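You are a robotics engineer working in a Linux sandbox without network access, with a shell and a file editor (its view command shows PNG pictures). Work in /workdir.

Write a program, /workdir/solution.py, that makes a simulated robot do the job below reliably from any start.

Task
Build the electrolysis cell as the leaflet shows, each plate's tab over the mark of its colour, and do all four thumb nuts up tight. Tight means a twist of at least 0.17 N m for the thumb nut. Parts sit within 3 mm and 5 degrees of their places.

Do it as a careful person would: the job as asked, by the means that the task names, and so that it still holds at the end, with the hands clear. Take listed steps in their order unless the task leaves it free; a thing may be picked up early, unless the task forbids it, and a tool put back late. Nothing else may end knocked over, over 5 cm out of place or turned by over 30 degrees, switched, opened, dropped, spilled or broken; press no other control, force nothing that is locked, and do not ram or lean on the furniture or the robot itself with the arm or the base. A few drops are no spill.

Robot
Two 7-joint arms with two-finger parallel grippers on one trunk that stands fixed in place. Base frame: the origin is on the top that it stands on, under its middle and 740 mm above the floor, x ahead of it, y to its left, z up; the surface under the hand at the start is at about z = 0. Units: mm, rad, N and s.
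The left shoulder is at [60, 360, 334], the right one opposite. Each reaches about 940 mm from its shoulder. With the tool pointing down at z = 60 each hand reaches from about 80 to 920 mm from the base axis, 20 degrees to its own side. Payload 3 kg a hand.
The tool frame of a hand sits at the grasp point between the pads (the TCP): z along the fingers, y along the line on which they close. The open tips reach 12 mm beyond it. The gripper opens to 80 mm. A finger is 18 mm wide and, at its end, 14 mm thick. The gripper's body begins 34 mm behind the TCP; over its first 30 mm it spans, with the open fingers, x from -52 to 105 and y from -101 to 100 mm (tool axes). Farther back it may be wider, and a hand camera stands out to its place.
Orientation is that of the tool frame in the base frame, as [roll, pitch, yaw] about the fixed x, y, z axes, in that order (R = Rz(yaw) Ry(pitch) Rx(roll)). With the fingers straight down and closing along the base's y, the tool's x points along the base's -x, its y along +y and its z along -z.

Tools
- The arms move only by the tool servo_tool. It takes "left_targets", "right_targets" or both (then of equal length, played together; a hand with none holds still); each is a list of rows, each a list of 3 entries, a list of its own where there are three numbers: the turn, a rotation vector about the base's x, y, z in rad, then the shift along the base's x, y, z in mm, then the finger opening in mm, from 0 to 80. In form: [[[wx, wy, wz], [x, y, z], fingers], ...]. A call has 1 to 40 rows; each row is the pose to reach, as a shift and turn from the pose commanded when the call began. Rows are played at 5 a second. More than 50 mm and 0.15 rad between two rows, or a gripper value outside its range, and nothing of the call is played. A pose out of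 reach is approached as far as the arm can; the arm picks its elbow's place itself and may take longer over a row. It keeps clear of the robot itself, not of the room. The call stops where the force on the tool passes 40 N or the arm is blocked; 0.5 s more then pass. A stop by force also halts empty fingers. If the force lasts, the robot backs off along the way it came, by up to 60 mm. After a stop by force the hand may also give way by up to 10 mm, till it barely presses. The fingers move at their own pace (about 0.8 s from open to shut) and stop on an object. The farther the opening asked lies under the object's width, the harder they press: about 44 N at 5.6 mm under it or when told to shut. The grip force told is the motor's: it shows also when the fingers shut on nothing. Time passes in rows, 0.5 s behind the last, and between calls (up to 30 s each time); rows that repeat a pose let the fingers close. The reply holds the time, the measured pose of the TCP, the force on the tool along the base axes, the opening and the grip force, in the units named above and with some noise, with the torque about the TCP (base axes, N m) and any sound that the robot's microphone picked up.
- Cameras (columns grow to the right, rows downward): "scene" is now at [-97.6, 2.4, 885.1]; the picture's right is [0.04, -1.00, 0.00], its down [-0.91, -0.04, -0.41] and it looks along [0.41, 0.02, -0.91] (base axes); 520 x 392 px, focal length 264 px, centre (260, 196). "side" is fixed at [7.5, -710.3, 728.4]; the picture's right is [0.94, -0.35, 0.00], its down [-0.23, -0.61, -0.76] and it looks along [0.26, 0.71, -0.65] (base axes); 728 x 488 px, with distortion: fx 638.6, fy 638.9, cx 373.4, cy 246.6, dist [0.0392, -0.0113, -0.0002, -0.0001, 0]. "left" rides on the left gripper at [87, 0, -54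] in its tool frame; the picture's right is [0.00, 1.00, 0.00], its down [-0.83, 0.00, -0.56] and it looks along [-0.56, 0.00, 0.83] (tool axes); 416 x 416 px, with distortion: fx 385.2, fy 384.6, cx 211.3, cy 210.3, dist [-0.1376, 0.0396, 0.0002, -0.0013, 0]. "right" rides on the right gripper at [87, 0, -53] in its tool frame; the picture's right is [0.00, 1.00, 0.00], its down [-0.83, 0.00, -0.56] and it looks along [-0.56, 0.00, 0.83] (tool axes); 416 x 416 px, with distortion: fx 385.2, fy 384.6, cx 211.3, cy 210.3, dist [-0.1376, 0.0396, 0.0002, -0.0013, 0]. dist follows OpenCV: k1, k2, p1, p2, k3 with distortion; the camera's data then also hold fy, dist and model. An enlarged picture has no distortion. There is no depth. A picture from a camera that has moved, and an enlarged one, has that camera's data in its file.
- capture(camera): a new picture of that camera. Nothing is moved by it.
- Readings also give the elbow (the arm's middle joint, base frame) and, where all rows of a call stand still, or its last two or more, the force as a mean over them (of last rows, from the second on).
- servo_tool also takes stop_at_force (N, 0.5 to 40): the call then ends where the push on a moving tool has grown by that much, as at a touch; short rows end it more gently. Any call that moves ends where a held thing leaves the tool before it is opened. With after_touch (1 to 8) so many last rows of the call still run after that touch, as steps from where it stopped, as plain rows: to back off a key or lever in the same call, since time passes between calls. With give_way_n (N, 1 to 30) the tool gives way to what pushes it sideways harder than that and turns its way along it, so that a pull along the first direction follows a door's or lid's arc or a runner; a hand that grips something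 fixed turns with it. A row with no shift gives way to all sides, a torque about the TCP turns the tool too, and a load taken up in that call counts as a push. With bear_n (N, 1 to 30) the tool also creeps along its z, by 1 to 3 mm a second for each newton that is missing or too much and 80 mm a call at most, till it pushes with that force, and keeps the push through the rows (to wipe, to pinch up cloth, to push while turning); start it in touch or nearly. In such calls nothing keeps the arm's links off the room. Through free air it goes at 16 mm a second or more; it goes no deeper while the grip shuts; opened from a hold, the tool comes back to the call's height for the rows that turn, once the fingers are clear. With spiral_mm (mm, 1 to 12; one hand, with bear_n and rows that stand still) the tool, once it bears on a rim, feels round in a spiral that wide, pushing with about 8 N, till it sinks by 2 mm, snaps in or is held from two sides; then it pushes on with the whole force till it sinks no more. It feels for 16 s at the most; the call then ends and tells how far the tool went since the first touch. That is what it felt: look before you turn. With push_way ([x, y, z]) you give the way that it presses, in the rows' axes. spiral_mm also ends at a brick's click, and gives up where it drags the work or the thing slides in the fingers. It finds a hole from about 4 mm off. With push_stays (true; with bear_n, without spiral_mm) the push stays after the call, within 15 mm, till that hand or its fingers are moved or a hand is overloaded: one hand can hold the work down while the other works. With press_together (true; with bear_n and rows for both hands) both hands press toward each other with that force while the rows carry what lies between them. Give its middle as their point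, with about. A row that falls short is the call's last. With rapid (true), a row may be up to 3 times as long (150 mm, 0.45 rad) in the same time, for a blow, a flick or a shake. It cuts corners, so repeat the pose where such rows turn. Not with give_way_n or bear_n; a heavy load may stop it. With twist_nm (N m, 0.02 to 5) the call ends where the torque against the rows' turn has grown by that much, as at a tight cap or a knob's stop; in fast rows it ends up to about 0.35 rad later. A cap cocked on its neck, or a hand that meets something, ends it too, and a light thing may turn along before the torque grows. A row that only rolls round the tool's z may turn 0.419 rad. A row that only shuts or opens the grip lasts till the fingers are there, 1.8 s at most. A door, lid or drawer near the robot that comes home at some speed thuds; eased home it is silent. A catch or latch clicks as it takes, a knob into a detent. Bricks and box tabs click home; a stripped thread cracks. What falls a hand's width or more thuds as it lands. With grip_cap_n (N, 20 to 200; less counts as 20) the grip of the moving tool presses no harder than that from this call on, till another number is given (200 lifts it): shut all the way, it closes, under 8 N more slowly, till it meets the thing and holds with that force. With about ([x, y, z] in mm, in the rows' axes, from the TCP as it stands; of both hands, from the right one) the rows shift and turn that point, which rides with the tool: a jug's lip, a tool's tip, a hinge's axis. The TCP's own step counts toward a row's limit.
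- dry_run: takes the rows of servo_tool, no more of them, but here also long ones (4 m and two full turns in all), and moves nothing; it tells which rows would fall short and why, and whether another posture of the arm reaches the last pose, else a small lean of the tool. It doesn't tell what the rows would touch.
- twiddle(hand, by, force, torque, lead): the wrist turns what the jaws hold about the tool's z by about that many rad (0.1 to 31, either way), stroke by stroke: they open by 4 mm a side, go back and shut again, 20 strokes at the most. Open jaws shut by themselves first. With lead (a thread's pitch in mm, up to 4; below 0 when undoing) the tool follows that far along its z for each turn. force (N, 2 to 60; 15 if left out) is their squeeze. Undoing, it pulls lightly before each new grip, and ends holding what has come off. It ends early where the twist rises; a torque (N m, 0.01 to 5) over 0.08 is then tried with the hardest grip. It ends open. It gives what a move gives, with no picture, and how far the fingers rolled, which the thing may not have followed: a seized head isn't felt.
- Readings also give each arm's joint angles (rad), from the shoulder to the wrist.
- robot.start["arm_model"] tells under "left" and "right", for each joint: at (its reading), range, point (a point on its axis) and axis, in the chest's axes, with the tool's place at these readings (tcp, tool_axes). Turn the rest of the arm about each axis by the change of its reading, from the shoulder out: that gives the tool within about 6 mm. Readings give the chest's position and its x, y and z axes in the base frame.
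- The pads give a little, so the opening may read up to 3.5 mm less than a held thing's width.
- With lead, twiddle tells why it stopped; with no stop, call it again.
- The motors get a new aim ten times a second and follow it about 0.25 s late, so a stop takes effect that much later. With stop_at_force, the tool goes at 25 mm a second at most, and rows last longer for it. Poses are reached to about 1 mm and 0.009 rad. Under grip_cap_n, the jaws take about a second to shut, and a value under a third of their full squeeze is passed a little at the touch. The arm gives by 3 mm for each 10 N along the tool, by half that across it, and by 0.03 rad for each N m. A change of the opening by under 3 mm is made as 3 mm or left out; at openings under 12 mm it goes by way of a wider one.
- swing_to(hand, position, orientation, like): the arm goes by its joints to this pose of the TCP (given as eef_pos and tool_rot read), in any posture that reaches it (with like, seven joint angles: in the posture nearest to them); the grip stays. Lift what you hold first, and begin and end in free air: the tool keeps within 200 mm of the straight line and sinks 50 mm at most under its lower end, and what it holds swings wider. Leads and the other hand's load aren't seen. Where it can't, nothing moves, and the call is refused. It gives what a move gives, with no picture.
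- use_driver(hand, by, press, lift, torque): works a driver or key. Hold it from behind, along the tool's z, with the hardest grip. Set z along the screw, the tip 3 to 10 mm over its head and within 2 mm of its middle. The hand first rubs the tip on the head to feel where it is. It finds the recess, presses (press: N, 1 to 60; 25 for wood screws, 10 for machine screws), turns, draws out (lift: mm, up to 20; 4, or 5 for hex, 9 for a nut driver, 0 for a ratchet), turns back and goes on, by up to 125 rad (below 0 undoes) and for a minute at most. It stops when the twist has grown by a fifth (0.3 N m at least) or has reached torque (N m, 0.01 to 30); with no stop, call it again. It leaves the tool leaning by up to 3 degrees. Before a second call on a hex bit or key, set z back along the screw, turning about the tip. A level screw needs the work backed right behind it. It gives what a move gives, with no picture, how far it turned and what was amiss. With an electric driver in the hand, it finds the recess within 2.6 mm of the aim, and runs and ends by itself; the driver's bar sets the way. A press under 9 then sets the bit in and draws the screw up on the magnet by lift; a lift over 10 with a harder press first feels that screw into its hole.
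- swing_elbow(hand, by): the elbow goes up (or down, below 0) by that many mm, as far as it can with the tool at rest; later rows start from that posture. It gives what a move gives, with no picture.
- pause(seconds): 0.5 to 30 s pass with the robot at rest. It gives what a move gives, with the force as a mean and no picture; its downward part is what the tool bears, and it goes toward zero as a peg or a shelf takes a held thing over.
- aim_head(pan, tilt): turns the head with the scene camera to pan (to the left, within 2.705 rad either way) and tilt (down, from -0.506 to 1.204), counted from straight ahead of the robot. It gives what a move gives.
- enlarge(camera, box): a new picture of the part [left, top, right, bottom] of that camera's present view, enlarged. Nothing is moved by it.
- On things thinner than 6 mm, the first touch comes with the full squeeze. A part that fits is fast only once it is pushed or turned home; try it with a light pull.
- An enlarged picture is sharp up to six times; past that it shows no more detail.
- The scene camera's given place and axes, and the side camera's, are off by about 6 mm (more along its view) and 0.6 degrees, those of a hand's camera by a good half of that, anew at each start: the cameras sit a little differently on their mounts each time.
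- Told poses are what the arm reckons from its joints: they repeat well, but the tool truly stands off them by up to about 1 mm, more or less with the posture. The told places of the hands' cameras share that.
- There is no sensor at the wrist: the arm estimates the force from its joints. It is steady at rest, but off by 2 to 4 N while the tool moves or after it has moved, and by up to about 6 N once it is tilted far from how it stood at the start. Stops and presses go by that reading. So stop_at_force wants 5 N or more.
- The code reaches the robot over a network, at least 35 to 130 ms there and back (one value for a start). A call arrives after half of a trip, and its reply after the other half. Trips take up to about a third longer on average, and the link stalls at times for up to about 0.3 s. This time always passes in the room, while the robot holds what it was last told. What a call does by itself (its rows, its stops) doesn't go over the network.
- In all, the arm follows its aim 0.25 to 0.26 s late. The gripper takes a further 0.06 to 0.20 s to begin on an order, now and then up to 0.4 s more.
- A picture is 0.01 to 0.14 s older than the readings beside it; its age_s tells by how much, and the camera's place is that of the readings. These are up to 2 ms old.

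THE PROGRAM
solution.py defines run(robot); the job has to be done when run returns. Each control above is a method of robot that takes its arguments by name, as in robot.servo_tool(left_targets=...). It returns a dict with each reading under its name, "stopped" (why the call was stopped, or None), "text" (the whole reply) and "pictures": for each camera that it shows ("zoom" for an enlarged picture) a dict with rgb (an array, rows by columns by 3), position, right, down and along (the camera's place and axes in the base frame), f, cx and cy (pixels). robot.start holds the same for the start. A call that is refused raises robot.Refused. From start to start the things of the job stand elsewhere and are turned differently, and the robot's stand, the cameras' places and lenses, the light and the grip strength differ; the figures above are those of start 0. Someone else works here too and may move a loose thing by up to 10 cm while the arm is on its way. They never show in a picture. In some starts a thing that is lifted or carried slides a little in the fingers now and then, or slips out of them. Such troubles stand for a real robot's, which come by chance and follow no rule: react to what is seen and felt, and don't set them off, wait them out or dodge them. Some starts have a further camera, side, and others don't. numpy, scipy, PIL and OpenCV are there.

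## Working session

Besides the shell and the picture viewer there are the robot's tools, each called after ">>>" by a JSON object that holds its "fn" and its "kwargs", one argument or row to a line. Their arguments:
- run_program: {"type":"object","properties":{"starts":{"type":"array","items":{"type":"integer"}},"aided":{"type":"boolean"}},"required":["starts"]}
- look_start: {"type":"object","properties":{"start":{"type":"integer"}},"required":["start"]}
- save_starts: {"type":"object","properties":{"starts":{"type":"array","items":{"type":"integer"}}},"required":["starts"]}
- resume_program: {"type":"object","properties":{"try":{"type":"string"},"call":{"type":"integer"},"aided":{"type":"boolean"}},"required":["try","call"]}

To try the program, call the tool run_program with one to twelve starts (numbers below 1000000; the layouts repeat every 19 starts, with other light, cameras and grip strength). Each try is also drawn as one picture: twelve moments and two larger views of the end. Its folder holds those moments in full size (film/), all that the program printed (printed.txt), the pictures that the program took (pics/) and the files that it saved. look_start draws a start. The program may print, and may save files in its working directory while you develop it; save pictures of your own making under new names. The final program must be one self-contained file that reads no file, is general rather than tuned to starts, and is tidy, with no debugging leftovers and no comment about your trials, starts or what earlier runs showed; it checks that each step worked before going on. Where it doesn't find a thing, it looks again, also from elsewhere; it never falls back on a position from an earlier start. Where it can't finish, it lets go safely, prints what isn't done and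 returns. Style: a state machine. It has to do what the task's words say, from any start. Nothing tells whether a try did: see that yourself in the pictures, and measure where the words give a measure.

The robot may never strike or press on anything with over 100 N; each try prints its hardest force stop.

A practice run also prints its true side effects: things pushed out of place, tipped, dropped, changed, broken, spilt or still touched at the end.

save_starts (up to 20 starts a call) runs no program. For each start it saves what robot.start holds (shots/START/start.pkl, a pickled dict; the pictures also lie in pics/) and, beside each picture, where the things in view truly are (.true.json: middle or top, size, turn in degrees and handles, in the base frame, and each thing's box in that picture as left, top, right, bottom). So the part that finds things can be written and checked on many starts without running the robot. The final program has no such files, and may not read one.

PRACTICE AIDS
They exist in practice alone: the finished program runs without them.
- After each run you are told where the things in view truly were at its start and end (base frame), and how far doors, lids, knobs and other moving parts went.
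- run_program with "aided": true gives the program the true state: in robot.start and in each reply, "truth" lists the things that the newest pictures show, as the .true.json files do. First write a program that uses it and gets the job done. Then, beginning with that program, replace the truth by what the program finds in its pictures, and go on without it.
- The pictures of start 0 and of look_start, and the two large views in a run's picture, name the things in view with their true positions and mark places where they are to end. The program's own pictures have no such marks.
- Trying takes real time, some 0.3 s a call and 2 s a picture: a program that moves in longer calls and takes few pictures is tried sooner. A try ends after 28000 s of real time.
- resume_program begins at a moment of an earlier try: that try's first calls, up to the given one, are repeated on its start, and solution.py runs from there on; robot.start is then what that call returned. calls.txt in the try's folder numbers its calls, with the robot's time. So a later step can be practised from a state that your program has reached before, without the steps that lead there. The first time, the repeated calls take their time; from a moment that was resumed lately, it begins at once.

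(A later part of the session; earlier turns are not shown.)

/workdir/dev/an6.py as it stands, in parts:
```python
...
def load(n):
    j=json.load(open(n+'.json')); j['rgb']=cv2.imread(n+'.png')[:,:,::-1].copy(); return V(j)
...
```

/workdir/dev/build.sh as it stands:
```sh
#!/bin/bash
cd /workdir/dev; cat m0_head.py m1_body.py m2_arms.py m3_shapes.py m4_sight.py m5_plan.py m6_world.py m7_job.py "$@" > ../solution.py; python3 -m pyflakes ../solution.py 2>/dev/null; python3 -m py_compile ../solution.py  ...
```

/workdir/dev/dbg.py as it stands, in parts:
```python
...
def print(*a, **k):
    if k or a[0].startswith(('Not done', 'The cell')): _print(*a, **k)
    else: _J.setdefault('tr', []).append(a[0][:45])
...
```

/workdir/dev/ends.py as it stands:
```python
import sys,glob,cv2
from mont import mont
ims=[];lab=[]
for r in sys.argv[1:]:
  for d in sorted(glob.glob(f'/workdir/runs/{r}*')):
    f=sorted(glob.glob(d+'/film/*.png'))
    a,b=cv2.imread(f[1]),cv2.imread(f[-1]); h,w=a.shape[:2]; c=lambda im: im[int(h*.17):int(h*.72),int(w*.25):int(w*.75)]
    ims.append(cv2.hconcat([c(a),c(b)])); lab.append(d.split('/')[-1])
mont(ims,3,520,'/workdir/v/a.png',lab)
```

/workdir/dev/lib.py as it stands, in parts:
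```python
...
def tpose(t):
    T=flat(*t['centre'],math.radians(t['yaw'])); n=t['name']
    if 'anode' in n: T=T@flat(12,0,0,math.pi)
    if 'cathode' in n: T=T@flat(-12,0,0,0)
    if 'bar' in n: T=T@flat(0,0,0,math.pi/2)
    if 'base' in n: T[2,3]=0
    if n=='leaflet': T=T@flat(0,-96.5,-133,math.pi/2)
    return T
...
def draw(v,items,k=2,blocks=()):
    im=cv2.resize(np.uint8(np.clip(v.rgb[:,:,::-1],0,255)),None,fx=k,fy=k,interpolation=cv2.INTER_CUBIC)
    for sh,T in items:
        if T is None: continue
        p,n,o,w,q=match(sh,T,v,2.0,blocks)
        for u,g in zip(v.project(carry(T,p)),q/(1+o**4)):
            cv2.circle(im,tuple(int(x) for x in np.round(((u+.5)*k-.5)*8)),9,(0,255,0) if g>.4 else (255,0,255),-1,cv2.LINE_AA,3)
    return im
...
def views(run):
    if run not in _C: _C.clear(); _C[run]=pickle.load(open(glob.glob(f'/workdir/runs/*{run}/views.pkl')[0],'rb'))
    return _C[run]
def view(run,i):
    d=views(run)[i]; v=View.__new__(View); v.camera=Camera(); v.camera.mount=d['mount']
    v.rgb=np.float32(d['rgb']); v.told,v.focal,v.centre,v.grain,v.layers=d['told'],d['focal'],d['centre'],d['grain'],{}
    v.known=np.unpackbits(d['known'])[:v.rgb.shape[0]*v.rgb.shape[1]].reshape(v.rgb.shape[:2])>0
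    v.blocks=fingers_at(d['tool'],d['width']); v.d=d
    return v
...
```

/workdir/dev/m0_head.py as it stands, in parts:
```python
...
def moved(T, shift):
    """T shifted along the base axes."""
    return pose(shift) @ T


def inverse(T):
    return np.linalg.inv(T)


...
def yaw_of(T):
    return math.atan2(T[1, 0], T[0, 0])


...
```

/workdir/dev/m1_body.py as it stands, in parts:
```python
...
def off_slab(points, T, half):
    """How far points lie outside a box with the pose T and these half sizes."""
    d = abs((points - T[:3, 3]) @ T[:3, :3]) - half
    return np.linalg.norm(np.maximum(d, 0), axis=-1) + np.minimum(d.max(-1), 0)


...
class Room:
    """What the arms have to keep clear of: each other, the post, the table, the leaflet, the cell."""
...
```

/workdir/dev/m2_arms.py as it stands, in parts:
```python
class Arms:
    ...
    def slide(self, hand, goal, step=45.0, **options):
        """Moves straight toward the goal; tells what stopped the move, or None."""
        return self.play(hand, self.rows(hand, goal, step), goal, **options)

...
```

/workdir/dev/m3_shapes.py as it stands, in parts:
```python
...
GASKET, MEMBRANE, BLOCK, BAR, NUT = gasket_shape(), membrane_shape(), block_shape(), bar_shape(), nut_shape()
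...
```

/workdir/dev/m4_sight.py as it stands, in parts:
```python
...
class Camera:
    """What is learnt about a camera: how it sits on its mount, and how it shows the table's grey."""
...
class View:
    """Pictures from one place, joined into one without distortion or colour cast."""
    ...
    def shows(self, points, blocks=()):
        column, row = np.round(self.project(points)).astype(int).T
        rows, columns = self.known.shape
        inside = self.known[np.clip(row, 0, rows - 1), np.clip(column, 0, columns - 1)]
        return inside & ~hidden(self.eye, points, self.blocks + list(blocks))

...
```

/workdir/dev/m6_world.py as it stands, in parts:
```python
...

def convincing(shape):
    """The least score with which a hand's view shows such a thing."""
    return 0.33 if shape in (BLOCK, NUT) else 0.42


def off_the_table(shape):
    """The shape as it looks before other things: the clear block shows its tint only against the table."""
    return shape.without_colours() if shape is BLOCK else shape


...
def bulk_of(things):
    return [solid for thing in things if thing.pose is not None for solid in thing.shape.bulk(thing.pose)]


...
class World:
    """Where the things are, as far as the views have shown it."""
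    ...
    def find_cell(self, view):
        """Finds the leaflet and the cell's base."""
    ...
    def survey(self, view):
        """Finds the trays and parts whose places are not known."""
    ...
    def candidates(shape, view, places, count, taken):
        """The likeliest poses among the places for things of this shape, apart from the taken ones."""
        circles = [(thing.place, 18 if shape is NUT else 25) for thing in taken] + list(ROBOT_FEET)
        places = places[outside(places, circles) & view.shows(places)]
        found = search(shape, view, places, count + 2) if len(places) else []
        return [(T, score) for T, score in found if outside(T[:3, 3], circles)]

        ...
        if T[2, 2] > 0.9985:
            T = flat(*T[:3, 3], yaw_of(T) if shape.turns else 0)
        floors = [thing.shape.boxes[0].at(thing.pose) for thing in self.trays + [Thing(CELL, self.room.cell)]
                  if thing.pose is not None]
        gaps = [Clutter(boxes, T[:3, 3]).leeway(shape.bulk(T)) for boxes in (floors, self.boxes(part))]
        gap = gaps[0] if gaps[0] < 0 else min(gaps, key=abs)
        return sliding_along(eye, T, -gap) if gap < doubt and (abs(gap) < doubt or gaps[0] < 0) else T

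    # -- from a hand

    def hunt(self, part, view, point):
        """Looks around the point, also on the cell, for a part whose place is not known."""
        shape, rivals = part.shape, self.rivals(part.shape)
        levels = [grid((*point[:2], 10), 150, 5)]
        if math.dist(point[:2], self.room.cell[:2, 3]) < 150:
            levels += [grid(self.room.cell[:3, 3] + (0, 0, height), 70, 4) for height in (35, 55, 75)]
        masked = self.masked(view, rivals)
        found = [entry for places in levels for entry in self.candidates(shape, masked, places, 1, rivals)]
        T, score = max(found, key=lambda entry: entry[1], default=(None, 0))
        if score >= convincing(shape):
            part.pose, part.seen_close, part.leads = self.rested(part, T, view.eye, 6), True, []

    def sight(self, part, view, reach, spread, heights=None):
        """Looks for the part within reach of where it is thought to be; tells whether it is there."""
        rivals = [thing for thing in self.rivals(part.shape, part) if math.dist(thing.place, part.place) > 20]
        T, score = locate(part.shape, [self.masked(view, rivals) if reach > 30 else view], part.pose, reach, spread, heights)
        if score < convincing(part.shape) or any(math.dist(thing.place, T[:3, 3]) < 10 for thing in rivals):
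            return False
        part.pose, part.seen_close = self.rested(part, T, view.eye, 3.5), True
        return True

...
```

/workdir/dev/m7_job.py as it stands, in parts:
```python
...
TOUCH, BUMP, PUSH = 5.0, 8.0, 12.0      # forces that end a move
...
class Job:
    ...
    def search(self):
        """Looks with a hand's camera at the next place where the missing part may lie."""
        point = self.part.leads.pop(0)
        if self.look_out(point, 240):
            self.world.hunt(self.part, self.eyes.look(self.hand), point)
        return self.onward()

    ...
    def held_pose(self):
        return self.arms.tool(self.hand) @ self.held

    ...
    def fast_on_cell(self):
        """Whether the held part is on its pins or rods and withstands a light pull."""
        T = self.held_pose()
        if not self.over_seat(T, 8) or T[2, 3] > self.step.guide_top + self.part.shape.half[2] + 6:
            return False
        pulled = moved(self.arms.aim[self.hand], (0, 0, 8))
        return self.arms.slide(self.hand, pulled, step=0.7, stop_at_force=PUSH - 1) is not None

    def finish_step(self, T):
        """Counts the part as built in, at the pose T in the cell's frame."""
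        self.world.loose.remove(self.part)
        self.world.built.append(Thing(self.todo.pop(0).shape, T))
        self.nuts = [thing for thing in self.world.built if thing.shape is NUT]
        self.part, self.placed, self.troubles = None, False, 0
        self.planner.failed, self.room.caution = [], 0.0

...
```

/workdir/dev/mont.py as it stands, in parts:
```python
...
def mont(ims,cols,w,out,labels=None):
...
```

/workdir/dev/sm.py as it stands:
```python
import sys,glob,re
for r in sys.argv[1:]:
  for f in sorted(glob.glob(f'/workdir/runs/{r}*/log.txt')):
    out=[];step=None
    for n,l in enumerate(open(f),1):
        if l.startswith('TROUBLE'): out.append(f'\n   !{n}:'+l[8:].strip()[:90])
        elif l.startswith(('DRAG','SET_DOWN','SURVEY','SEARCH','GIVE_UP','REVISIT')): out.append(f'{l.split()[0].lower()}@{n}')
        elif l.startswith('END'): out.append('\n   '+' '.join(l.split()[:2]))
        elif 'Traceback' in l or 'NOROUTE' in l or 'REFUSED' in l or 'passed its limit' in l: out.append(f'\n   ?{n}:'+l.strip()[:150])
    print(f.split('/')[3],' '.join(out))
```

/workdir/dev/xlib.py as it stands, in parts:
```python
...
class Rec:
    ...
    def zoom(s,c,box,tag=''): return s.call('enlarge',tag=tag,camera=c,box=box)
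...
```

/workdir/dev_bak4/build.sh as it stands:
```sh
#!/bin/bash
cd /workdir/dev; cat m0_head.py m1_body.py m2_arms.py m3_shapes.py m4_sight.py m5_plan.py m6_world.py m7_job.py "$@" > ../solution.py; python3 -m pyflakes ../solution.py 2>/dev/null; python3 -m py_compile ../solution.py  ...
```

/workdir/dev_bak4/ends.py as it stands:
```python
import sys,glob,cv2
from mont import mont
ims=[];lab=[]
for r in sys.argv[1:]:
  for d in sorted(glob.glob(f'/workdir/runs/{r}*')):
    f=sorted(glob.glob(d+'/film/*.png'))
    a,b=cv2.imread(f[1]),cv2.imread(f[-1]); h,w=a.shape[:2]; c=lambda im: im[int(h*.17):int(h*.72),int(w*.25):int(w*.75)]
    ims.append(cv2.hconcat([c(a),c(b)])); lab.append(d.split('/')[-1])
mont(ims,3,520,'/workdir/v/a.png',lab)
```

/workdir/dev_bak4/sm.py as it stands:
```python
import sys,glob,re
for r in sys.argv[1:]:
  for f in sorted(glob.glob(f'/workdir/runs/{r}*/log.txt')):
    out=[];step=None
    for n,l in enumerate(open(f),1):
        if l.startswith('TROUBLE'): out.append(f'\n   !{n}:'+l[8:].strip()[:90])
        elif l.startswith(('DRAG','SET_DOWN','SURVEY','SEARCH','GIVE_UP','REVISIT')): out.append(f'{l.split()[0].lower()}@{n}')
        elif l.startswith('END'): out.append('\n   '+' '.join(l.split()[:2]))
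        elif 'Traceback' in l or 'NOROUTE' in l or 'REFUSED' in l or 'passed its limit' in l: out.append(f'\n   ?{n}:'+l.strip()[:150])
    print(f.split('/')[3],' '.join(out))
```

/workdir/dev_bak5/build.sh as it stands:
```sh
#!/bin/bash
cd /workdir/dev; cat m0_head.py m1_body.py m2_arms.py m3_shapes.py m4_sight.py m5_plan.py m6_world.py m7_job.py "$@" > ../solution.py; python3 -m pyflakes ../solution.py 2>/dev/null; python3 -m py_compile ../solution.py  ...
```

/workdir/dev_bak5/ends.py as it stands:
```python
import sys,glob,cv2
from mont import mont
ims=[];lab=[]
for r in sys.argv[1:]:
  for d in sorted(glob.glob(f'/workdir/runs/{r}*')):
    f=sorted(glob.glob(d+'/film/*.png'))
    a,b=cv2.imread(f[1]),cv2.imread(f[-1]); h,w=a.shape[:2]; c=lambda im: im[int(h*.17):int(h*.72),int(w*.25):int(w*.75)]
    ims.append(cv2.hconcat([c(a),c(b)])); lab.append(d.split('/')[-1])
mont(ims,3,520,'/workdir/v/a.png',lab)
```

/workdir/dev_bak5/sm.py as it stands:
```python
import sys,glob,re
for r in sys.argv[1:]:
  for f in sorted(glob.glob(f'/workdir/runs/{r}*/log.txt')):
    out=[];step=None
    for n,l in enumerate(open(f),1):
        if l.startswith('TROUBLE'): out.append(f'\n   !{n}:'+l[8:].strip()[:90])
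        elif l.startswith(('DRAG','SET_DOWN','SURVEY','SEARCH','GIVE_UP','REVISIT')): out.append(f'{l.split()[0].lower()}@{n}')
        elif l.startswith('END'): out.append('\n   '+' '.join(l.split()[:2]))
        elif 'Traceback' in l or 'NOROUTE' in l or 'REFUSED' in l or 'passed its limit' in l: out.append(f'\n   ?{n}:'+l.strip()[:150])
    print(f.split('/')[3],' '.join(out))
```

```bash
cd /workdir/dev; python3 - <<'E'
s=open('m6_world.py').read()
old=s[s.index("def convincing(shape):"):s.index("def off_the_table")]
s=s.replace(old,"")
s=s.replace('''    # -- from a hand

''','''    # -- from a hand

    def convincing(self, shape, T):
        """The least score with which a hand's view shows such a thing there: a tray's ridges mimic the clear block."""
        if shape is BLOCK and any(off_slab(T[:3, 3] * (1, 1, 0), b.pose, b.half) < 5 for b in bulk_of(self.trays)):
            return 0.5
        return 0.33 if shape in (BLOCK, NUT) else 0.42

''')
s=s.replace("        if score >= convincing(shape):","        if T is not None and score >= self.convincing(shape, T):")
s=s.replace("        if score < convincing(part.shape) or any(","        if score < self.convincing(part.shape, T) or any(")
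s=s.replace("found = search(shape, view, places, count + 2) if len(places) else []","found = search(shape, view, places, count + (8 if shape is BLOCK else 2)) if len(places) else []")
open('m6_world.py','w').write(s)
E
grep -n "convincing" m*.py; cat > t32.py <<'E'
from lib import *
import json,time
from multiprocessing import Pool
def head(run):
    fs=sorted(glob.glob(f'/workdir/runs/{run}/pics/*zoom.png'))[:6]; P=[]
    for f in fs:
        c=json.load(open(f[:-4]+'.json')); c['rgb']=cv2.imread(f)[:,:,::-1]; P.append(c)
    return View(Camera(),P,focal=950)
def one(run):
    v=head(run); room=Room(); W=World(room); t0=time.time(); W.find_cell(v)
    tr=[t for d in views(run)[:12] for t in d.get('truth') or []]
    g=lambda n:[tpose(t) for t in tr if t['name']==n][0]
    shift=(g('cell base')-room.cell)[:3,3]
    v.camera.mount=inverse(v.told)@moved(v.pose,shift); W.leaflet.pose=room.leaflet=moved(room.leaflet,shift); room.cell=g('cell base')
    W.survey(v)
    b=[t for t in W.loose if t.shape is BLOCK][0]
    tb=[tpose(t) for d in views(run) for t in d.get('truth') or [] if t['name']=='top cell block'][0]
    L=g('leaflet')
    return f"{run} leaflet err {(room.leaflet-L)[:2,3].round()} {math.degrees(yaw_of(room.leaflet)-yaw_of(L)):.1f} block {None if b.pose is None else (b.pose-tb)[:2,3].round()} {time.time()-t0:.0f}s"
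if __name__=='__main__':
  with Pool(2) as p:
    for r in p.imap(one,['033_start66','029_start37','030_start56','033_start57','033_start61','033_start65','033_start67','033_start75','029_start39','029_start41']): print(r)
E
OMP_NUM_THREADS=1 python3 t32.py
```

```text
m6_world.py:194:    def convincing(self, shape, T):
m6_world.py:209:        if T is not None and score >= self.convincing(shape, T):
m6_world.py:216:        if score < self.convincing(part.shape, T) or any(math.dist(thing.place, T[:3, 3]) < 10 for thing in rivals):
033_start66 leaflet err [6. 2.] 0.6 block [ 1. -3.] 7s
029_start37 leaflet err [2. 1.] -0.2 block [-1.  1.] 7s
030_start56 leaflet err [ 1. -0.] -0.2 block [-2.  1.] 7s
033_start57 leaflet err [3. 2.] -0.4 block [-1.  0.] 7s
033_start61 leaflet err [3. 1.] -0.1 block [ 1. -0.] 7s
033_start65 leaflet err [3. 0.] -0.3 block [-0. -1.] 7s
033_start67 leaflet err [ 0. -1.] -0.2 block [-2.  2.] 7s
033_start75 leaflet err [-2. -0.] -0.2 block [-2.  2.] 7s
029_start39 leaflet err [ 5. -1.] -0.2 block [-3.  2.] 8s
029_start41 leaflet err [ 2. -4.] -0.1 block [-2.  2.] 7s
```

```bash
cd /workdir/runs; sed -n 700,734p 033_start61/log.txt | grep -v "fit thumb" | cut -c1-210; echo ...; sed -n 822,870p 033_start61/log.txt | grep -v "fit thumb" | cut -c1-210
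```

```text
    best_fit cell base (299.1 120.4 0.1 y138 t0) 0.65  err[-1.9 -0.6  0.1] tt0
    fit cell base (299.6 120.5 0.0 y138 t0) 0.66  err[-1.4 -0.5  0. ] tt0
  #406 568.8 servo r  [345.5 133.2 126.9] y-12 t0 w 22.9 g 27.4 F [-0.1, 0.4, -1.0] Mz -0.21  
  #407 570.4 servo r {'stop_at_force': 8.0} [345.3 133.2 101.5] y-12 t0 w 22.9 g 26.9 F [-1.3, -1.2, -0.9] Mz -0.01  
  look 73 r
    best_fit cell base (298.8 120.0 0.1 y138 t0) 0.59  err[-2.2 -1.   0.1] tt0
    fit cell base (298.9 120.0 0.1 y138 t0) 0.62  err[-2.1 -1.   0.1] tt0
   plan right (344.5 133.1 85.6 y-12 t180) c-1.3 w24.0 o0   part (236.2 -3.4 7.5 y0 t0) held (0.5 0.4 6.1 y0 t180) cpu2
THREAD thumb nut 9
  #410 573.2 servo r  [344.3 133.   95.9] y-12 t0 w 22.9 g 27.1 F [-1.4, -0.9, -1.3] Mz -0.08  
  #411 574.0 servo r  [344.3 133.   95.6] y-12 t0 w 22.9 g 27.7 F [-0.9, -1.0, -1.6] Mz -0.09  
  #412 575.4 servo r {'stop_at_force': 5.0} [344.5 133.   91.8] y-12 t0 w 22.6 g 26.0 F [-0.9, -0.9, -0.3] Mz -0.15 stopped in row 4 (right hand): the force on the tool changed by as muc 
  #413 581.0 servo r {'bear_n': 5.0, 'about': [0.4616271326105448, -0.5429297460784994, -6.092921997438424]} [347.3 132.3  90.4] y153 t0 w 21.7 g 22.1 F [2.5, 2.1, 3.6] Mz -0.17  
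  #414 584.0 servo r {'stop_at_force': 11.0} [346.8 131.   91.6] y153 t0 w 21.6 g 22.3 F [3.6, 3.0, -9.7] Mz -0.21  
TROUBLE thread the thread has not taken the thumb nut
RECOVER thumb nut 9
  #415 586.9 servo r {'stop_at_force': 11.0} [346.2 132.7  95. ] y154 t0 w 21.4 g 31.4 F [0.1, 2.8, -8.2] Mz -0.21 stopped in row 11 (right hand): the force on the tool changed by as mu 
  #416 588.3 servo r  [346.1 133.   95. ] y154 t0 w 32.4 g 0.1 F [-2.9, 1.4, -1.7] Mz -0.16  
...
    best_fit cell base (299.6 121.7 0.2 y138 t0) 0.70  err[-1.4 -0.3  0.2] tt0
    fit cell base (299.8 121.6 0.2 y138 t0) 0.76  err[-1.2 -0.4  0.2] tt0
  #454 646.8 servo r  [307.5 168.9 125.9] y18 t0 w 23.2 g 27.5 F [-0.1, -0.1, -1.3] Mz -0.18  
  #455 648.3 servo r {'stop_at_force': 8.0} [307.5 170.1 101.2] y18 t0 w 23.2 g 27.1 F [-1.5, 0.4, -1.5] Mz -0.08  
  look 81 r
    best_fit cell base (299.6 121.5 0.0 y138 t0) 0.53  err[-1.4 -0.5  0. ] tt0
    fit cell base (299.6 121.4 0.0 y138 t0) 0.65  err[-1.4 -0.6  0. ] tt0
   plan right (307.7 169.3 85.7 y18 t180) c-1.5 w24.0 o0   part (120.8 -72.1 7.5 y0 t0) held (-1.1 0.4 6.2 y-0 t180) cpu2
THREAD thumb nut 10
  #458 651.1 servo r  [307.7 169.6  96.3] y18 t0 w 23.2 g 27.2 F [-1.2, 1.7, -1.9] Mz -0.15  
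  #459 651.9 servo r  [307.8 169.5  96.2] y18 t0 w 23.2 g 27.5 F [-1.1, 1.7, -1.9] Mz -0.14  
  #460 652.7 servo r  [308.  169.6  96.1] y18 t0 w 23.2 g 27.0 F [-1.2, 1.5, -1.5] Mz -0.15  
  #461 653.5 servo r  [307.9 169.5  96. ] y18 t0 w 23.2 g 27.2 F [-1.2, 1.5, -1.4] Mz -0.14  
  #462 655.0 servo r {'stop_at_force': 5.0} [307.6 169.   91.5] y18 t0 w 23.2 g 27.7 F [-1.0, 0.5, 0.3] Mz -0.17 stopped in row 5 (right hand): the force on the tool changed by as muc 
  #463 660.8 servo r {'bear_n': 5.0, 'about': [-0.9284783415839115, -0.6693477964375916, -6.223116810895149]} [307.3 168.7  90.7] y172 t0 w 23.2 g 28.3 F [4.6, 0.6, 4.4] Mz -0.11  
  #464 663.7 servo r {'stop_at_force': 11.0} [306.1 168.   91.9] y172 t0 w 23.2 g 28.0 F [2.8, 3.6, -10.2] Mz -0.09  
TROUBLE thread the thread has not taken the thumb nut
RECOVER thumb nut 10
  #465 666.7 servo r {'stop_at_force': 11.0} [305.4 166.8  98.4] y172 t0 w 23.0 g 27.8 F [0.9, -2.3, -16.7] Mz -0.14  
  #466 667.6 servo r  [305.2 166.7 135.4] y172 t0 w 8.4 g 0.2 F [0.1, 1.4, -2.3] Mz -0.12 stopped in row 2 (right hand): the held thing left the tool; the comma 
TROUBLE recover the part slipped out of the fingers
RECOVER thumb nut 10
  #467 668.8 servo r  [305.  166.5 135.4] y172 t0 w 32.4 g 0.0 F [0.0, 0.8, -2.5] Mz -0.09  
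REVISIT thumb nut 10
  #468 669.8 servo r  [316.8 168.4 177.2] y-180 t0 w 32.4 g 0.0 F [-0.4, 0.8, -1.3] Mz -0.17  
CHECK thumb nut 10
  look 82 r
    best_fit cell base (300.6 123.2 -0.1 y138 t0) 0.66  err[-0.4  0.2 -0.1] tt0
    fit cell base (300.6 123.2 -0.1 y138 t0) 0.66  err[-0.4  0.2 -0.1] tt0
TROUBLE check the thumb nut does not lie on its seat
RECOVER thumb nut 10
CHOOSE thumb nut 10
   plan right (308.1 170.3 92.4 y138 t179) c1.0 w24.0 o34   part (308.0 170.3 85.4 y168 t1) held None cpu3
APPROACH thumb nut 10
```

```bash
cd /workdir/runs; python3 - <<'E'
import glob,re
rows=[]
for f in sorted(glob.glob('02[3-9]*/log.txt')+glob.glob('03*/log.txt')):
    L=open(f).read().split('\n'); st=None; prev=None
    for n,l in enumerate(L):
        if l[:1].isupper(): st=l.split()[0]
        m=re.search(r"\[ *(\S+) +(\S+) +(\S+) *\] y\S+ t\d+ w (\S+) g \S+ F \[(\S+), (\S+), (\S+)\]",l)
        if not m: continue
        z=float(m.group(3)); fz=float(m.group(7))
        if "'stop_at_force': 11.0" in l: rows.append((st,'stopped' in l,round(z-prev[0],1),fz,f[:11],n+1))
        prev=(z,fz)
import numpy as np
a=[r for r in rows if r[1]]; print(len(a),'stopped: rise',np.percentile([r[2] for r in a],[0,10,50,90,100]),'F',np.percentile([r[3] for r in a],[0,10,50,90,100]))
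for r in rows:
    if not r[1] or r[2]>3.5: print(r)
E
```

```text
103 stopped: rise [-0.4 -0.1  0.   0.1  3.4] F [-8.2  -2.98 -0.8   1.36  3.6 ]
('GRIP', False, 7.6, -0.1, '025_start17', 141)
('THREAD', False, 7.9, -1.4, '027_start21', 1071)
('RECOVER', False, 7.7, -2.0, '027_start21', 1074)
('THREAD', False, 6.4, 1.3, '027_start21', 1101)
('RECOVER', False, 8.8, 0.5, '027_start21', 1104)
('THREAD', False, 6.6, 0.7, '027_start25', 751)
('THREAD', False, 6.6, -0.7, '027_start25', 784)
('RECOVER', False, 8.2, 0.6, '027_start25', 787)
('THREAD', False, 7.7, -0.7, '027_start25', 815)
('RECOVER', False, 8.2, -1.9, '027_start25', 818)
('THREAD', False, 7.6, 0.2, '027_start25', 845)
('RECOVER', False, 8.4, -0.4, '027_start25', 848)
('THREAD', False, 7.7, 0.3, '027_start25', 881)
('RECOVER', False, 8.0, -0.5, '027_start25', 884)
('THREAD', False, 8.1, 0.6, '027_start25', 910)
('RECOVER', False, 8.0, 0.6, '027_start25', 913)
('THREAD', False, 8.4, 0.4, '027_start25', 942)
('RECOVER', False, 7.8, -0.2, '027_start25', 945)
('THREAD', False, 1.2, -9.7, '033_start61', 730)
('THREAD', False, 1.2, -10.2, '033_start61', 851)
('RECOVER', False, 6.5, -16.7, '033_start61', 854)
```

```bash
cd /workdir/dev; python3 - <<'E'
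s=open('m7_job.py').read()
old=s[s.index("        pulled = moved(self.arms.aim[self.hand], (0, 0, 8))"):s.index("    def finish_step(self, T):")]
new='''        stopped = self.arms.slide(self.hand, moved(self.arms.aim[self.hand], (0, 0, 8)), step=0.7, stop_at_force=PUSH - 1)
        return stopped is not None or self.held_pose()[2, 3] < T[2, 3] + 4

'''
s=s.replace(old,new)
open('m7_job.py','w').write(s)
E
cat > t33.py <<'E'
from lib import *
f=sorted(glob.glob('/workdir/runs/033_start65/pics/*zoom.png'),key=lambda s:int(s.split('/')[-1].split('_')[0])); ims=[cv2.imread(f[6]),cv2.imread(f[12])]; lab=['head','head']
P=np.array([[129,-311,11.]])
for i,d in enumerate(views('033_start65')):
    if i>74 and i<125:
        v=view('033_start65',i)
        if v.shows(P)[0] and np.linalg.norm(v.eye-P)<300 and len(ims)<4: ims.append(draw(v,[],1)); lab.append(str(i))
mont(ims,4,400,'/workdir/v/a.png',lab)
E
python3 t33.py
```

```text
(no output)
```

View /workdir/v/a.png

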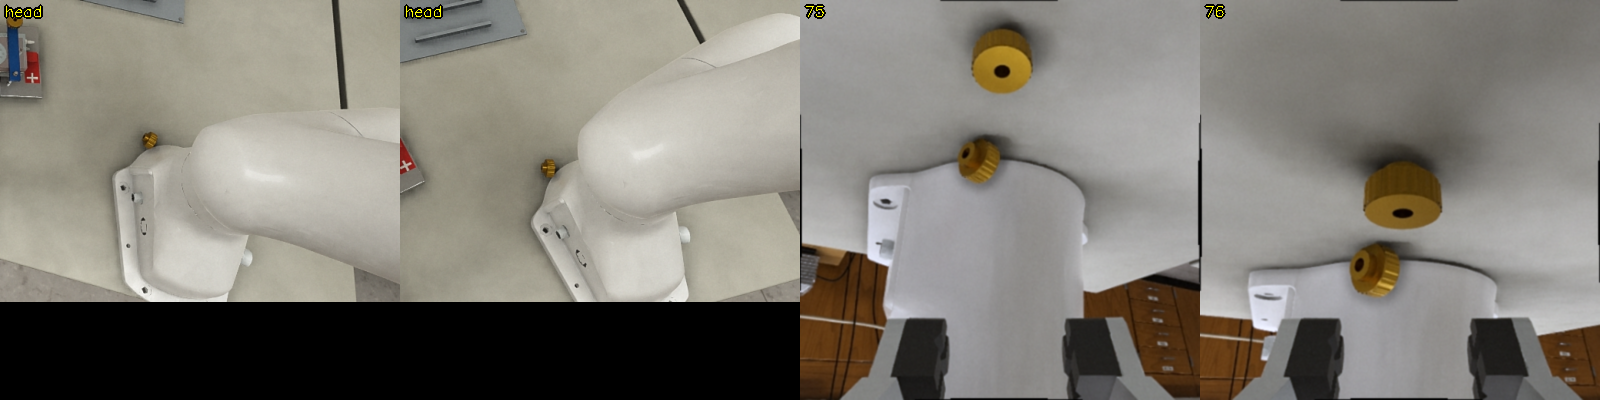

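```bash
cd /workdir/runs; python3 - <<'E'
import glob,re,math
tot=0
for f in sorted(glob.glob('016*/log.txt')+glob.glob('02*/log.txt')+glob.glob('03*/log.txt')):
    L=open(f).read().split('\n'); st=None; out=[]; nuts=0
    for n,l in enumerate(L):
        if l[:1].isupper() and not l.startswith('TROUBLE'): st=l
        if l.startswith('THREAD'): nuts+=1
        if l.startswith('TROUBLE') and ('slipped' in l or 'do not hold' in l):
            m=None
            for k in range(n-1,0,-1):
                m=re.search(r"(servo|swing) . .*?\[ *(\S+) +(\S+) +(\S+) *\] y",L[k])
                if m: break
            p=[float(x) for x in m.groups()[1:]]; e=''
            if 'nut' in st:
                for k in range(n,min(len(L),n+60)):
                    q=re.search(r'(search|locate) thumb nut \((\S+) (\S+) (\S+) y\S+ t(\d+)\) (\S+)  err\[ *(\S+) +(\S+) .* tt(\d+)',L[k])
                    if q and float(q.group(6))>.33: e=' ->%d mm t%s'%(math.dist(p[:2],(float(q.group(2)),float(q.group(3)))),q.group(5)); break
            out.append(f'{st.split()[0][:4].lower()} {st.split()[1]} z{p[2]:.0f}{e}')
    if nuts>=3: tot+=1
    if out: print(f[:11],nuts,out)
print(tot)
E
```

```text
020_start4/ 0 ['grip membrane z16', 'grip cathode z22', 'grip cathode z22', 'grip cathode z28']
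020_start9/ 0 ['grip membrane z129', 'grip clamp z72']
023_start6/ 4 ['grip gasket z71', 'reco thumb z130 ->138 mm t1']
025_start17 4 ['carr gasket z151', 'grip thumb z30 ->0 mm t3']
027_start21 6 ['grip gasket z29', 'carr thumb z154 ->60 mm t80']
027_start25 11 ['carr thumb z162 ->206 mm t1']
029_start39 4 ['grip gasket z132', 'carr top z139', 'grip thumb z125 ->0 mm t0', 'set_ thumb z128 ->3 mm t1', 'grip thumb z122 ->6 mm t1', 'carr thumb z162 ->17 mm t2', 'grip thumb z32 ->1 mm t1']
029_start40 4 ['grip gasket z30']
029_start43 4 ['grip anode z133']
032_start45 4 ['grip anode z68', 'grip gasket z138']
033_start61 4 ['reco thumb z135 ->5 mm t2']
033_start65 3 ['grip clamp z33', 'grip thumb z124 ->93 mm t0']
29
```

```bash
cd /workdir/dev; ./build.sh dbg.py
```

```text
2474 ../solution.py
```

>>> {"fn": "run_program", "kwargs": {
  "starts": [68,70,71,72,73,74,94,58],
  "aided": true
}}

```text
start 68: the program ran to its end; ended at 480 s after 347 calls; force stops 0; side effects: none; picture: runs/034_start68/film.png
truly, at the start (base frame, mm): cell base middle [276.0, -14.0, 40.0], turned -88.0 degrees; cell gasket middle [290.0, 354.0, 18.0], turned -88.0 degrees; anode plate middle [376.0, 199.0, 20.0], turned -90.0 degrees; membrane frame middle [438.0, 354.0, 6.0], turned -91.0 degrees; cathode plate middle [264.0, 201.0, 20.0], turned -89.0 degrees; cell gasket middle [453.0, 222.0, 14.0], turned -90.0 degrees; top cell block middle [96.0, -219.0, 9.0], turned -98.0 degrees; clamp bar middle [416.0, -172.0, 8.0], turned -100.0 degrees; clamp bar middle [407.0, -306.0, 18.0], turned -90.0 degrees; thumb nut middle [587.0, -276.0, 8.0], turned -46.0 degrees; thumb nut middle [187.0, -129.0, 8.0], turned 23.0 degrees; thumb nut middle [331.0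, -406.0, 8.0], turned 27.0 degrees; thumb nut middle [391.0, 40.0, 8.0], turned -141.0 degrees; leaflet middle [619.0, -26.0, 133.0], turned -86.0 degrees
truly, at the end (base frame, mm): cell base middle [276.0, -14.0, 40.0], turned -88.0 degrees; cell gasket middle [276.0, -14.0, 32.0], turned -88.0 degrees; anode plate middle [276.0, -2.0, 35.0], turned -88.0 degrees; membrane frame middle [276.0, -14.0, 38.0], turned -88.0 degrees; cathode plate middle [277.0, -26.0, 42.0], turned -88.0 degrees; cell gasket middle [276.0, -14.0, 45.0], turned 92.0 degrees; top cell block middle [232.0, -246.0, 9.0], turned -132.0 degrees; clamp bar middle [416.0, -172.0, 8.0], turned -100.0 degrees; clamp bar middle [407.0, -306.0, 18.0], turned -90.0 degrees; thumb nut middle [587.0, -276.0, 8.0], turned -46.0 degrees; thumb nut middle [187.0, -129.0, 8.0], turned 23.0 degrees; thumb nut middle [331.0, -406.0, 8.0], turned 27.0 degrees; thumb nut middle [391.0, 40.0, 8.0], turned -141.0 degrees
Not done: top block not on; clamp bar not on; clamp bar not on; thumb nut not on; thumb nut not on; thumb nut not on; thumb nut not on; thumb nuts not all tight

start 70: the program ran to its end; ended at 1433 s after 1118 calls; force stops 0; side effects: none; picture: runs/034_start70/film.png
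truly, at the start (base frame, mm): cell base middle [195.0, -36.0, 40.0], turned -122.0 degrees; cell gasket middle [277.0, 351.0, 20.0], turned -90.0 degrees; anode plate middle [366.0, 208.0, 20.0], turned -81.0 degrees; membrane frame middle [385.0, 353.0, 18.0], turned -87.0 degrees; cathode plate middle [261.0, 221.0, 20.0], turned -96.0 degrees; cell gasket middle [452.0, 187.0, 20.0], turned -96.0 degrees; top cell block middle [500.0, -453.0, 9.0], turned 1.0 degrees; clamp bar middle [398.0, -177.0, 8.0], turned -90.0 degrees; clamp bar middle [409.0, -303.0, 18.0], turned -94.0 degrees; thumb nut middle [393.0, -109.0, 8.0], turned 112.0 degrees; thumb nut middle [462.0, -67.0, 8.0], turned -139.0 degrees; thumb nut middle [484.0, -197.0, 12.0], turned 46.0 degrees; leaflet middle [619.0, 7.0, 133.0], turned -92.0 degrees
truly, at the end (base frame, mm): cell base middle [195.0, -35.0, 40.0], turned -121.0 degrees; cell gasket middle [195.0, -36.0, 44.0], turned -121.0 degrees; anode plate middle [201.0, -26.0, 34.0], turned -121.0 degrees; membrane frame middle [195.0, -36.0, 38.0], turned -121.0 degrees; cathode plate middle [189.0, -46.0, 41.0], turned -121.0 degrees; cell gasket middle [195.0, -35.0, 31.0], turned -121.0 degrees; top cell block middle [195.0, -36.0, 55.0], turned 58.0 degrees; clamp bar middle [183.0, -58.0, 68.0], turned 59.0 degrees; clamp bar middle [208.0, -13.0, 68.0], turned -121.0 degrees; thumb nut middle [216.0, -78.0, 79.0], turned 162.0 degrees; thumb nut middle [174.0, 8.0, 79.0], turned 47.0 degrees; thumb nut middle [148.0, -37.0, 79.0], turned -144.0 degrees; thumb nut middle [243.0, -34.0, 79.0], turned 164.0 degrees
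The cell is built and its four nuts are tight.

start 71: the program ran to its end; ended at 1324 s after 1088 calls; force stops 1, the hardest at 40 N; side effects: none; picture: runs/034_start71/film.png
truly, at the start (base frame, mm): cell base middle [422.0, 13.0, 40.0], turned -164.0 degrees; cell gasket middle [286.0, 392.0, 19.0], turned -81.0 degrees; anode plate middle [346.0, 248.0, 20.0], turned -95.0 degrees; membrane frame middle [427.0, 402.0, 6.0], turned -82.0 degrees; cathode plate middle [265.0, 243.0, 20.0], turned -90.0 degrees; cell gasket middle [428.0, 283.0, 14.0], turned -93.0 degrees; top cell block middle [236.0, 28.0, 9.0], turned 53.0 degrees; clamp bar middle [420.0, -141.0, 17.0], turned -85.0 degrees; clamp bar middle [402.0, -255.0, 18.0], turned -99.0 degrees; thumb nut middle [472.0, -360.0, 8.0], turned -19.0 degrees; thumb nut middle [184.0, -159.0, 8.0], turned -148.0 degrees; thumb nut middle [267.0, -95.0, 8.0], turned -171.0 degrees; thumb nut middle [628.0, -259.0, 8.0], turned 95.0 degrees; leaflet middle [629.0, 50.0, 133.0], turned -90.0 degrees
truly, at the end (base frame, mm): cell base middle [420.0, 12.0, 40.0], turned -165.0 degrees; cell gasket middle [421.0, 12.0, 44.0], turned 15.0 degrees; anode plate middle [432.0, 16.0, 34.0], turned -165.0 degrees; membrane frame middle [421.0, 12.0, 38.0], turned -165.0 degrees; cathode plate middle [409.0, 9.0, 41.0], turned -165.0 degrees; cell gasket middle [421.0, 12.0, 31.0], turned -165.0 degrees; top cell block middle [420.0, 12.0, 55.0], turned 15.0 degrees; clamp bar middle [396.0, 5.0, 68.0], turned 15.0 degrees; clamp bar middle [446.0, 19.0, 68.0], turned 15.0 degrees; thumb nut middle [406.0, -33.0, 79.0], turned 63.0 degrees; thumb nut middle [385.0, 44.0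, 79.0], turned -21.0 degrees; thumb nut middle [435.0, 58.0, 79.0], turned -25.0 degrees; thumb nut middle [456.0, -20.0, 79.0], turned -157.0 degrees
The cell is built and its four nuts are tight.

start 72: the program ran to its end; ended at 1296 s after 1078 calls; force stops 0; side effects: none; picture: runs/034_start72/film.png
truly, at the start (base frame, mm): cell base middle [317.0, -36.0, 40.0], turned -170.0 degrees; cell gasket middle [288.0, 344.0, 19.0], turned -100.0 degrees; anode plate middle [360.0, 208.0, 20.0], turned -93.0 degrees; membrane frame middle [389.0, 341.0, 17.0], turned -103.0 degrees; cathode plate middle [266.0, 209.0, 20.0], turned -92.0 degrees; cell gasket middle [455.0, 191.0, 20.0], turned -89.0 degrees; top cell block middle [130.0, -178.0, 9.0], turned -40.0 degrees; clamp bar middle [419.0, -172.0, 8.0], turned -88.0 degrees; clamp bar middle [405.0, -294.0, 18.0], turned -100.0 degrees; thumb nut middle [573.0, -344.0, 8.0], turned -27.0 degrees; thumb nut middle [226.0, -175.0, 8.0], turned 142.0 degrees; thumb nut middle [508.0, -200.0, 10.0], turned -7.0 degrees; thumb nut middle [458.0, -45.0, 8.0], turned -168.0 degrees; leaflet middle [632.0, -28.0, 133.0], turned -89.0 degrees
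truly, at the end (base frame, mm): cell base middle [316.0, -37.0, 40.0], turned -170.0 degrees; cell gasket middle [317.0, -37.0, 44.0], turned -170.0 degrees; anode plate middle [328.0, -35.0, 34.0], turned -170.0 degrees; membrane frame middle [317.0, -37.0, 38.0], turned 10.0 degrees; cathode plate middle [305.0, -39.0, 41.0], turned -170.0 degrees; cell gasket middle [317.0, -37.0, 31.0], turned -170.0 degrees; top cell block middle [316.0, -37.0, 55.0], turned 10.0 degrees; clamp bar middle [291.0, -41.0, 68.0], turned -170.0 degrees; clamp bar middle [342.0, -32.0, 68.0], turned -170.0 degrees; thumb nut middle [284.0, -2.0, 79.0], turned 68.0 degrees; thumb nut middle [335.0, 7.0, 79.0], turned -39.0 degrees; thumb nut middle [349.0, -72.0, 79.0], turned -139.0 degrees; thumb nut middle [298.0, -81.0, 79.0], turned -118.0 degrees
The cell is built and its four nuts are tight.

start 73: the program ran to its end; ended at 1462 s after 1137 calls; force stops 0; side effects: none; picture: runs/034_start73/film.png
truly, at the start (base frame, mm): cell base middle [269.0, 108.0, 40.0], turned 150.0 degrees; cell gasket middle [334.0, 441.0, 18.0], turned -75.0 degrees; anode plate middle [369.0, 309.0, 20.0], turned -97.0 degrees; membrane frame middle [437.0, 451.0, 6.0], turned -90.0 degrees; cathode plate middle [265.0, 293.0, 20.0], turned -90.0 degrees; cell gasket middle [456.0, 290.0, 20.0], turned -88.0 degrees; top cell block middle [154.0, -63.0, 9.0], turned -30.0 degrees; clamp bar middle [407.0, -79.0, 8.0], turned -101.0 degrees; clamp bar middle [408.0, -166.0, 18.0], turned -82.0 degrees; thumb nut middle [408.0, 91.0, 8.0], turned -43.0 degrees; thumb nut middle [457.0, 100.0, 8.0], turned 153.0 degrees; thumb nut middle [287.0, -17.0, 8.0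], turned 7.0 degrees; thumb nut middle [185.0, -214.0, 8.0], turned 118.0 degrees; leaflet middle [631.0, 75.0, 133.0], turned -89.0 degrees
truly, at the end (base frame, mm): cell base middle [269.0, 106.0, 40.0], turned 151.0 degrees; cell gasket middle [269.0, 107.0, 44.0], turned 151.0 degrees; anode plate middle [280.0, 101.0, 34.0], turned 151.0 degrees; membrane frame middle [269.0, 106.0, 38.0], turned 151.0 degrees; cathode plate middle [259.0, 112.0, 41.0], turned 151.0 degrees; cell gasket middle [269.0, 106.0, 31.0], turned -29.0 degrees; top cell block middle [269.0, 106.0, 55.0], turned -29.0 degrees; clamp bar middle [246.0, 118.0, 68.0], turned -30.0 degrees; clamp bar middle [291.0, 94.0, 68.0], turned -30.0 degrees; thumb nut middle [266.0, 154.0, 79.0], turned 164.0 degrees; thumb nut middle [311.0, 129.0, 79.0], turned -47.0 degrees; thumb nut middle [227.0, 84.0, 79.0], turned 142.0 degrees; thumb nut middle [272.0, 59.0, 79.0], turned -135.0 degrees
The cell is built and its four nuts are tight.

start 74: the program ran to its end; ended at 1369 s after 1109 calls; force stops 0; side effects: none; picture: runs/034_start74/film.png
truly, at the start (base frame, mm): cell base middle [285.0, -88.0, 40.0], turned -175.0 degrees; cell gasket middle [265.0, 245.0, 20.0], turned -90.0 degrees; anode plate middle [371.0, 99.0, 20.0], turned -80.0 degrees; membrane frame middle [361.0, 246.0, 20.0], turned -102.0 degrees; cathode plate middle [278.0, 121.0, 20.0], turned -90.0 degrees; cell gasket middle [455.0, 95.0, 20.0], turned -90.0 degrees; top cell block middle [83.0, -154.0, 9.0], turned -124.0 degrees; clamp bar middle [390.0, -313.0, 18.0], turned -90.0 degrees; clamp bar middle [404.0, -274.0, 8.0], turned -93.0 degrees; thumb nut middle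 [469.0, -359.0, 12.0], turned 165.0 degrees; thumb nut middle [518.0, -540.0, 8.0], turned -56.0 degrees; thumb nut middle [594.0, -364.0, 8.0], turned 38.0 degrees; thumb nut middle [383.0, -232.0, 8.0], turned -179.0 degrees; leaflet middle [611.0, -84.0, 133.0], turned -87.0 degrees
truly, at the end (base frame, mm): cell base middle [284.0, -86.0, 40.0], turned -175.0 degrees; cell gasket middle [283.0, -86.0, 44.0], turned -175.0 degrees; anode plate middle [296.0, -85.0, 34.0], turned -175.0 degrees; membrane frame middle [284.0, -86.0, 38.0], turned -176.0 degrees; cathode plate middle [271.0, -87.0, 41.0], turned -175.0 degrees; cell gasket middle [284.0, -86.0, 31.0], turned 5.0 degrees; top cell block middle [284.0, -86.0, 55.0], turned 5.0 degrees; clamp bar middle [258.0, -88.0, 68.0], turned -175.0 degrees; clamp bar middle [310.0, -83.0, 68.0], turned -176.0 degrees; thumb nut middle [306.0, -44.0, 79.0], turned -153.0 degrees; thumb nut middle [255.0, -48.0, 79.0], turned -116.0 degrees; thumb nut middle [313.0, -124.0, 79.0], turned 110.0 degrees; thumb nut middle [261.0, -128.0, 79.0], turned -97.0 degrees
The cell is built and its four nuts are tight.

start 94: the program ran to its end; ended at 1676 s after 1253 calls; force stops 0; side effects: none; picture: runs/034_start94/film.png
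truly, at the start (base frame, mm): cell base middle [166.0, 77.0, 40.0], turned -105.0 degrees; cell gasket middle [213.0, 453.0, 20.0], turned -90.0 degrees; anode plate middle [311.0, 314.0, 20.0], turned -110.0 degrees; membrane frame middle [298.0, 443.0, 20.0], turned -85.0 degrees; cathode plate middle [207.0, 309.0, 20.0], turned -94.0 degrees; cell gasket middle [402.0, 324.0, 14.0], turned -91.0 degrees; top cell block middle [200.0, -163.0, 9.0], turned 127.0 degrees; clamp bar middle [340.0, -95.0, 18.0], turned -89.0 degrees; clamp bar middle [356.0, -154.0, 18.0], turned -96.0 degrees; thumb nut middle [427.0, 63.0, 8.0], turned -38.0 degrees; thumb nut middle [340.0, -236.0, 12.0], turned 55.0 degrees; thumb nut middle [280.0, 69.0, 8.0], turned 165.0 degrees; thumb nut middle [298.0, -6.0, 8.0], turned -131.0 degrees; leaflet middle [579.0, 100.0, 133.0], turned -90.0 degrees
truly, at the end (base frame, mm): cell base middle [166.0, 76.0, 40.0], turned -106.0 degrees; cell gasket middle [166.0, 76.0, 31.0], turned 74.0 degrees; anode plate middle [169.0, 88.0, 34.0], turned -106.0 degrees; membrane frame middle [166.0, 77.0, 37.0], turned 74.0 degrees; cathode plate middle [163.0, 65.0, 41.0], turned -106.0 degrees; cell gasket middle [165.0, 76.0, 44.0], turned -106.0 degrees; top cell block middle [166.0, 77.0, 54.0], turned 74.0 degrees; clamp bar middle [159.0, 52.0, 67.0], turned -106.0 degrees; clamp bar middle [172.0, 102.0, 67.0], turned -106.0 degrees; thumb nut middle [135.0, 112.0, 79.0], turned 47.0 degrees; thumb nut middle [120.0, 62.0, 79.0], turned 160.0 degrees; thumb nut middle [212.0, 90.0, 79.0], turned 25.0 degrees; thumb nut middle [197.0, 40.0, 79.0], turned -88.0 degrees
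The cell is built and its four nuts are tight.

start 58: the program ran to its end; ended at 1400 s after 1129 calls; force stops 0; side effects: none; picture: runs/034_start58/film.png
truly, at the start (base frame, mm): cell base middle [179.0, -48.0, 40.0], turned -109.0 degrees; cell gasket middle [275.0, 344.0, 20.0], turned -83.0 degrees; anode plate middle [342.0, 216.0, 20.0], turned -89.0 degrees; membrane frame middle [369.0, 352.0, 20.0], turned -93.0 degrees; cathode plate middle [261.0, 220.0, 20.0], turned -93.0 degrees; cell gasket middle [425.0, 185.0, 16.0], turned -90.0 degrees; top cell block middle [235.0, -313.0, 9.0], turned 81.0 degrees; clamp bar middle [405.0, -250.0, 18.0], turned -85.0 degrees; clamp bar middle [422.0, -310.0, 17.0], turned -90.0 degrees; thumb nut middle [436.0, -173.0, 12.0], turned 74.0 degrees; thumb nut middle [449.0, -413.0, 8.0], turned 166.0 degrees; thumb nut middle [611.0, -273.0, 8.0], turned -69.0 degrees; thumb nut middle [325.0, -15.0, 8.0], turned -61.0 degrees; leaflet middle [630.0, -30.0, 133.0], turned -89.0 degrees
truly, at the end (base frame, mm): cell base middle [179.0, -47.0, 40.0], turned -109.0 degrees; cell gasket middle [179.0, -47.0, 44.0], turned -109.0 degrees; anode plate middle [182.0, -36.0, 34.0], turned -109.0 degrees; membrane frame middle [179.0, -47.0, 38.0], turned -109.0 degrees; cathode plate middle [175.0, -59.0, 41.0], turned -109.0 degrees; cell gasket middle [179.0, -47.0, 31.0], turned -109.0 degrees; top cell block middle [179.0, -47.0, 55.0], turned 70.0 degrees; clamp bar middle [187.0, -23.0, 68.0], turned -110.0 degrees; clamp bar middle [170.0, -71.0, 68.0], turned -109.0 degrees; thumb nut middle [150.0, -9.0, 79.0], turned 171.0 degrees; thumb nut middle [133.0, -58.0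, 79.0], turned -3.0 degrees; thumb nut middle [225.0, -36.0, 79.0], turned -13.0 degrees; thumb nut middle [208.0, -85.0, 79.0], turned -88.0 degrees
The cell is built and its four nuts are tight.
```

```bash
cd /workdir/dev; python3 sm.py 034 | cut -c1-220; python3 ends.py 034
```

```text
034_start58 
   !310:grip the part slipped out of the fingers search@317 
   !824:grip the part slipped out of the fingers search@829 set_down@871 
   END 1399.8
034_start68 
   !104:carry the part slipped out of the fingers search@109 
   !180:choose there is no way to take the anode plate as it seems to lie search@183 set_down@375 set_down@467 
   !471:set_down the left hand did not get where it should: stopped in row 3 (left hand): the forc set_down@479 
   !483:set_down the left hand did not get where it should: stopped in row 2 (left hand): the forc set_down@491 
   !495:set_down the left hand did not get where it should: stopped in row 3 (left hand): the forc set_down@516 
   !520:set_down the left hand did not get where it should: stopped in row 2 (left hand): the forc set_down@528 
   !532:set_down the left hand did not get where it should: stopped in row 2 (left hand): the forc set_down@541 
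   !545:set_down the left hand did not get where it should: stopped in row 2 (left hand): the forc set_down@554 
   !559:set_down the left hand did not get where it should: stopped in row 2 (left hand): the forc give_up@563 
   END 479.6
034_start70 drag@200 set_down@843 
   END 1433.1
034_start71 
   ?217:#130 181.8 servo l {'stop_at_force': 5.0} [428.8 344.2  16.6] y98 t0 w 65.9 g 0.1 F [3.2, 1.0, -0.8] Mz 0.01 stopped in row 10 (left hand): the force  
   END 1324.2
034_start72 set_down@812 
   END 1296.3
034_start73 
   !270:grip the part slipped out of the fingers search@277 
   !303:grip the part slipped out of the fingers search@310 drag@329 
   END 1462.2
034_start74 
   END 1369.0
034_start94 
   !106:grip the part slipped out of the fingers search@113 
   ?157:#94 swing_to REFUSED swing_to was refused: it found no way there; nothing moved 
   ?158:#95 swing_to REFUSED swing_to was refused: it found no way there; nothing moved 
   ?159:#96 swing_to REFUSED swing_to was refused: it found no way there; nothing moved 
   ?160:#97 swing_to REFUSED swing_to was refused: it found no way there; nothing moved 
   ?161:#98 swing_to REFUSED swing_to was refused: it found no way there; nothing moved 
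   !162:carry the left arm finds no way 
   ?169:#102 swing_to REFUSED swing_to was refused: it found no way there; nothing moved 
   ?170:#103 swing_to REFUSED swing_to was refused: it found no way there; nothing moved 
   ?171:#104 swing_to REFUSED swing_to was refused: it found no way there; nothing moved 
   ?173:#106 swing_to REFUSED swing_to was refused: it found no way there; nothing moved 
   ?174:#107 swing_to REFUSED swing_to was refused: it found no way there; nothing moved 
   !175:carry the left arm finds no way 
   !328:choose there is no way to take the cathode plate as it seems to lie search@331 
   !338:choose there is no way to take the cathode plate as it seems to lie search@341 drag@364 set_down@404 set_down@499 
   END 1676.0
```

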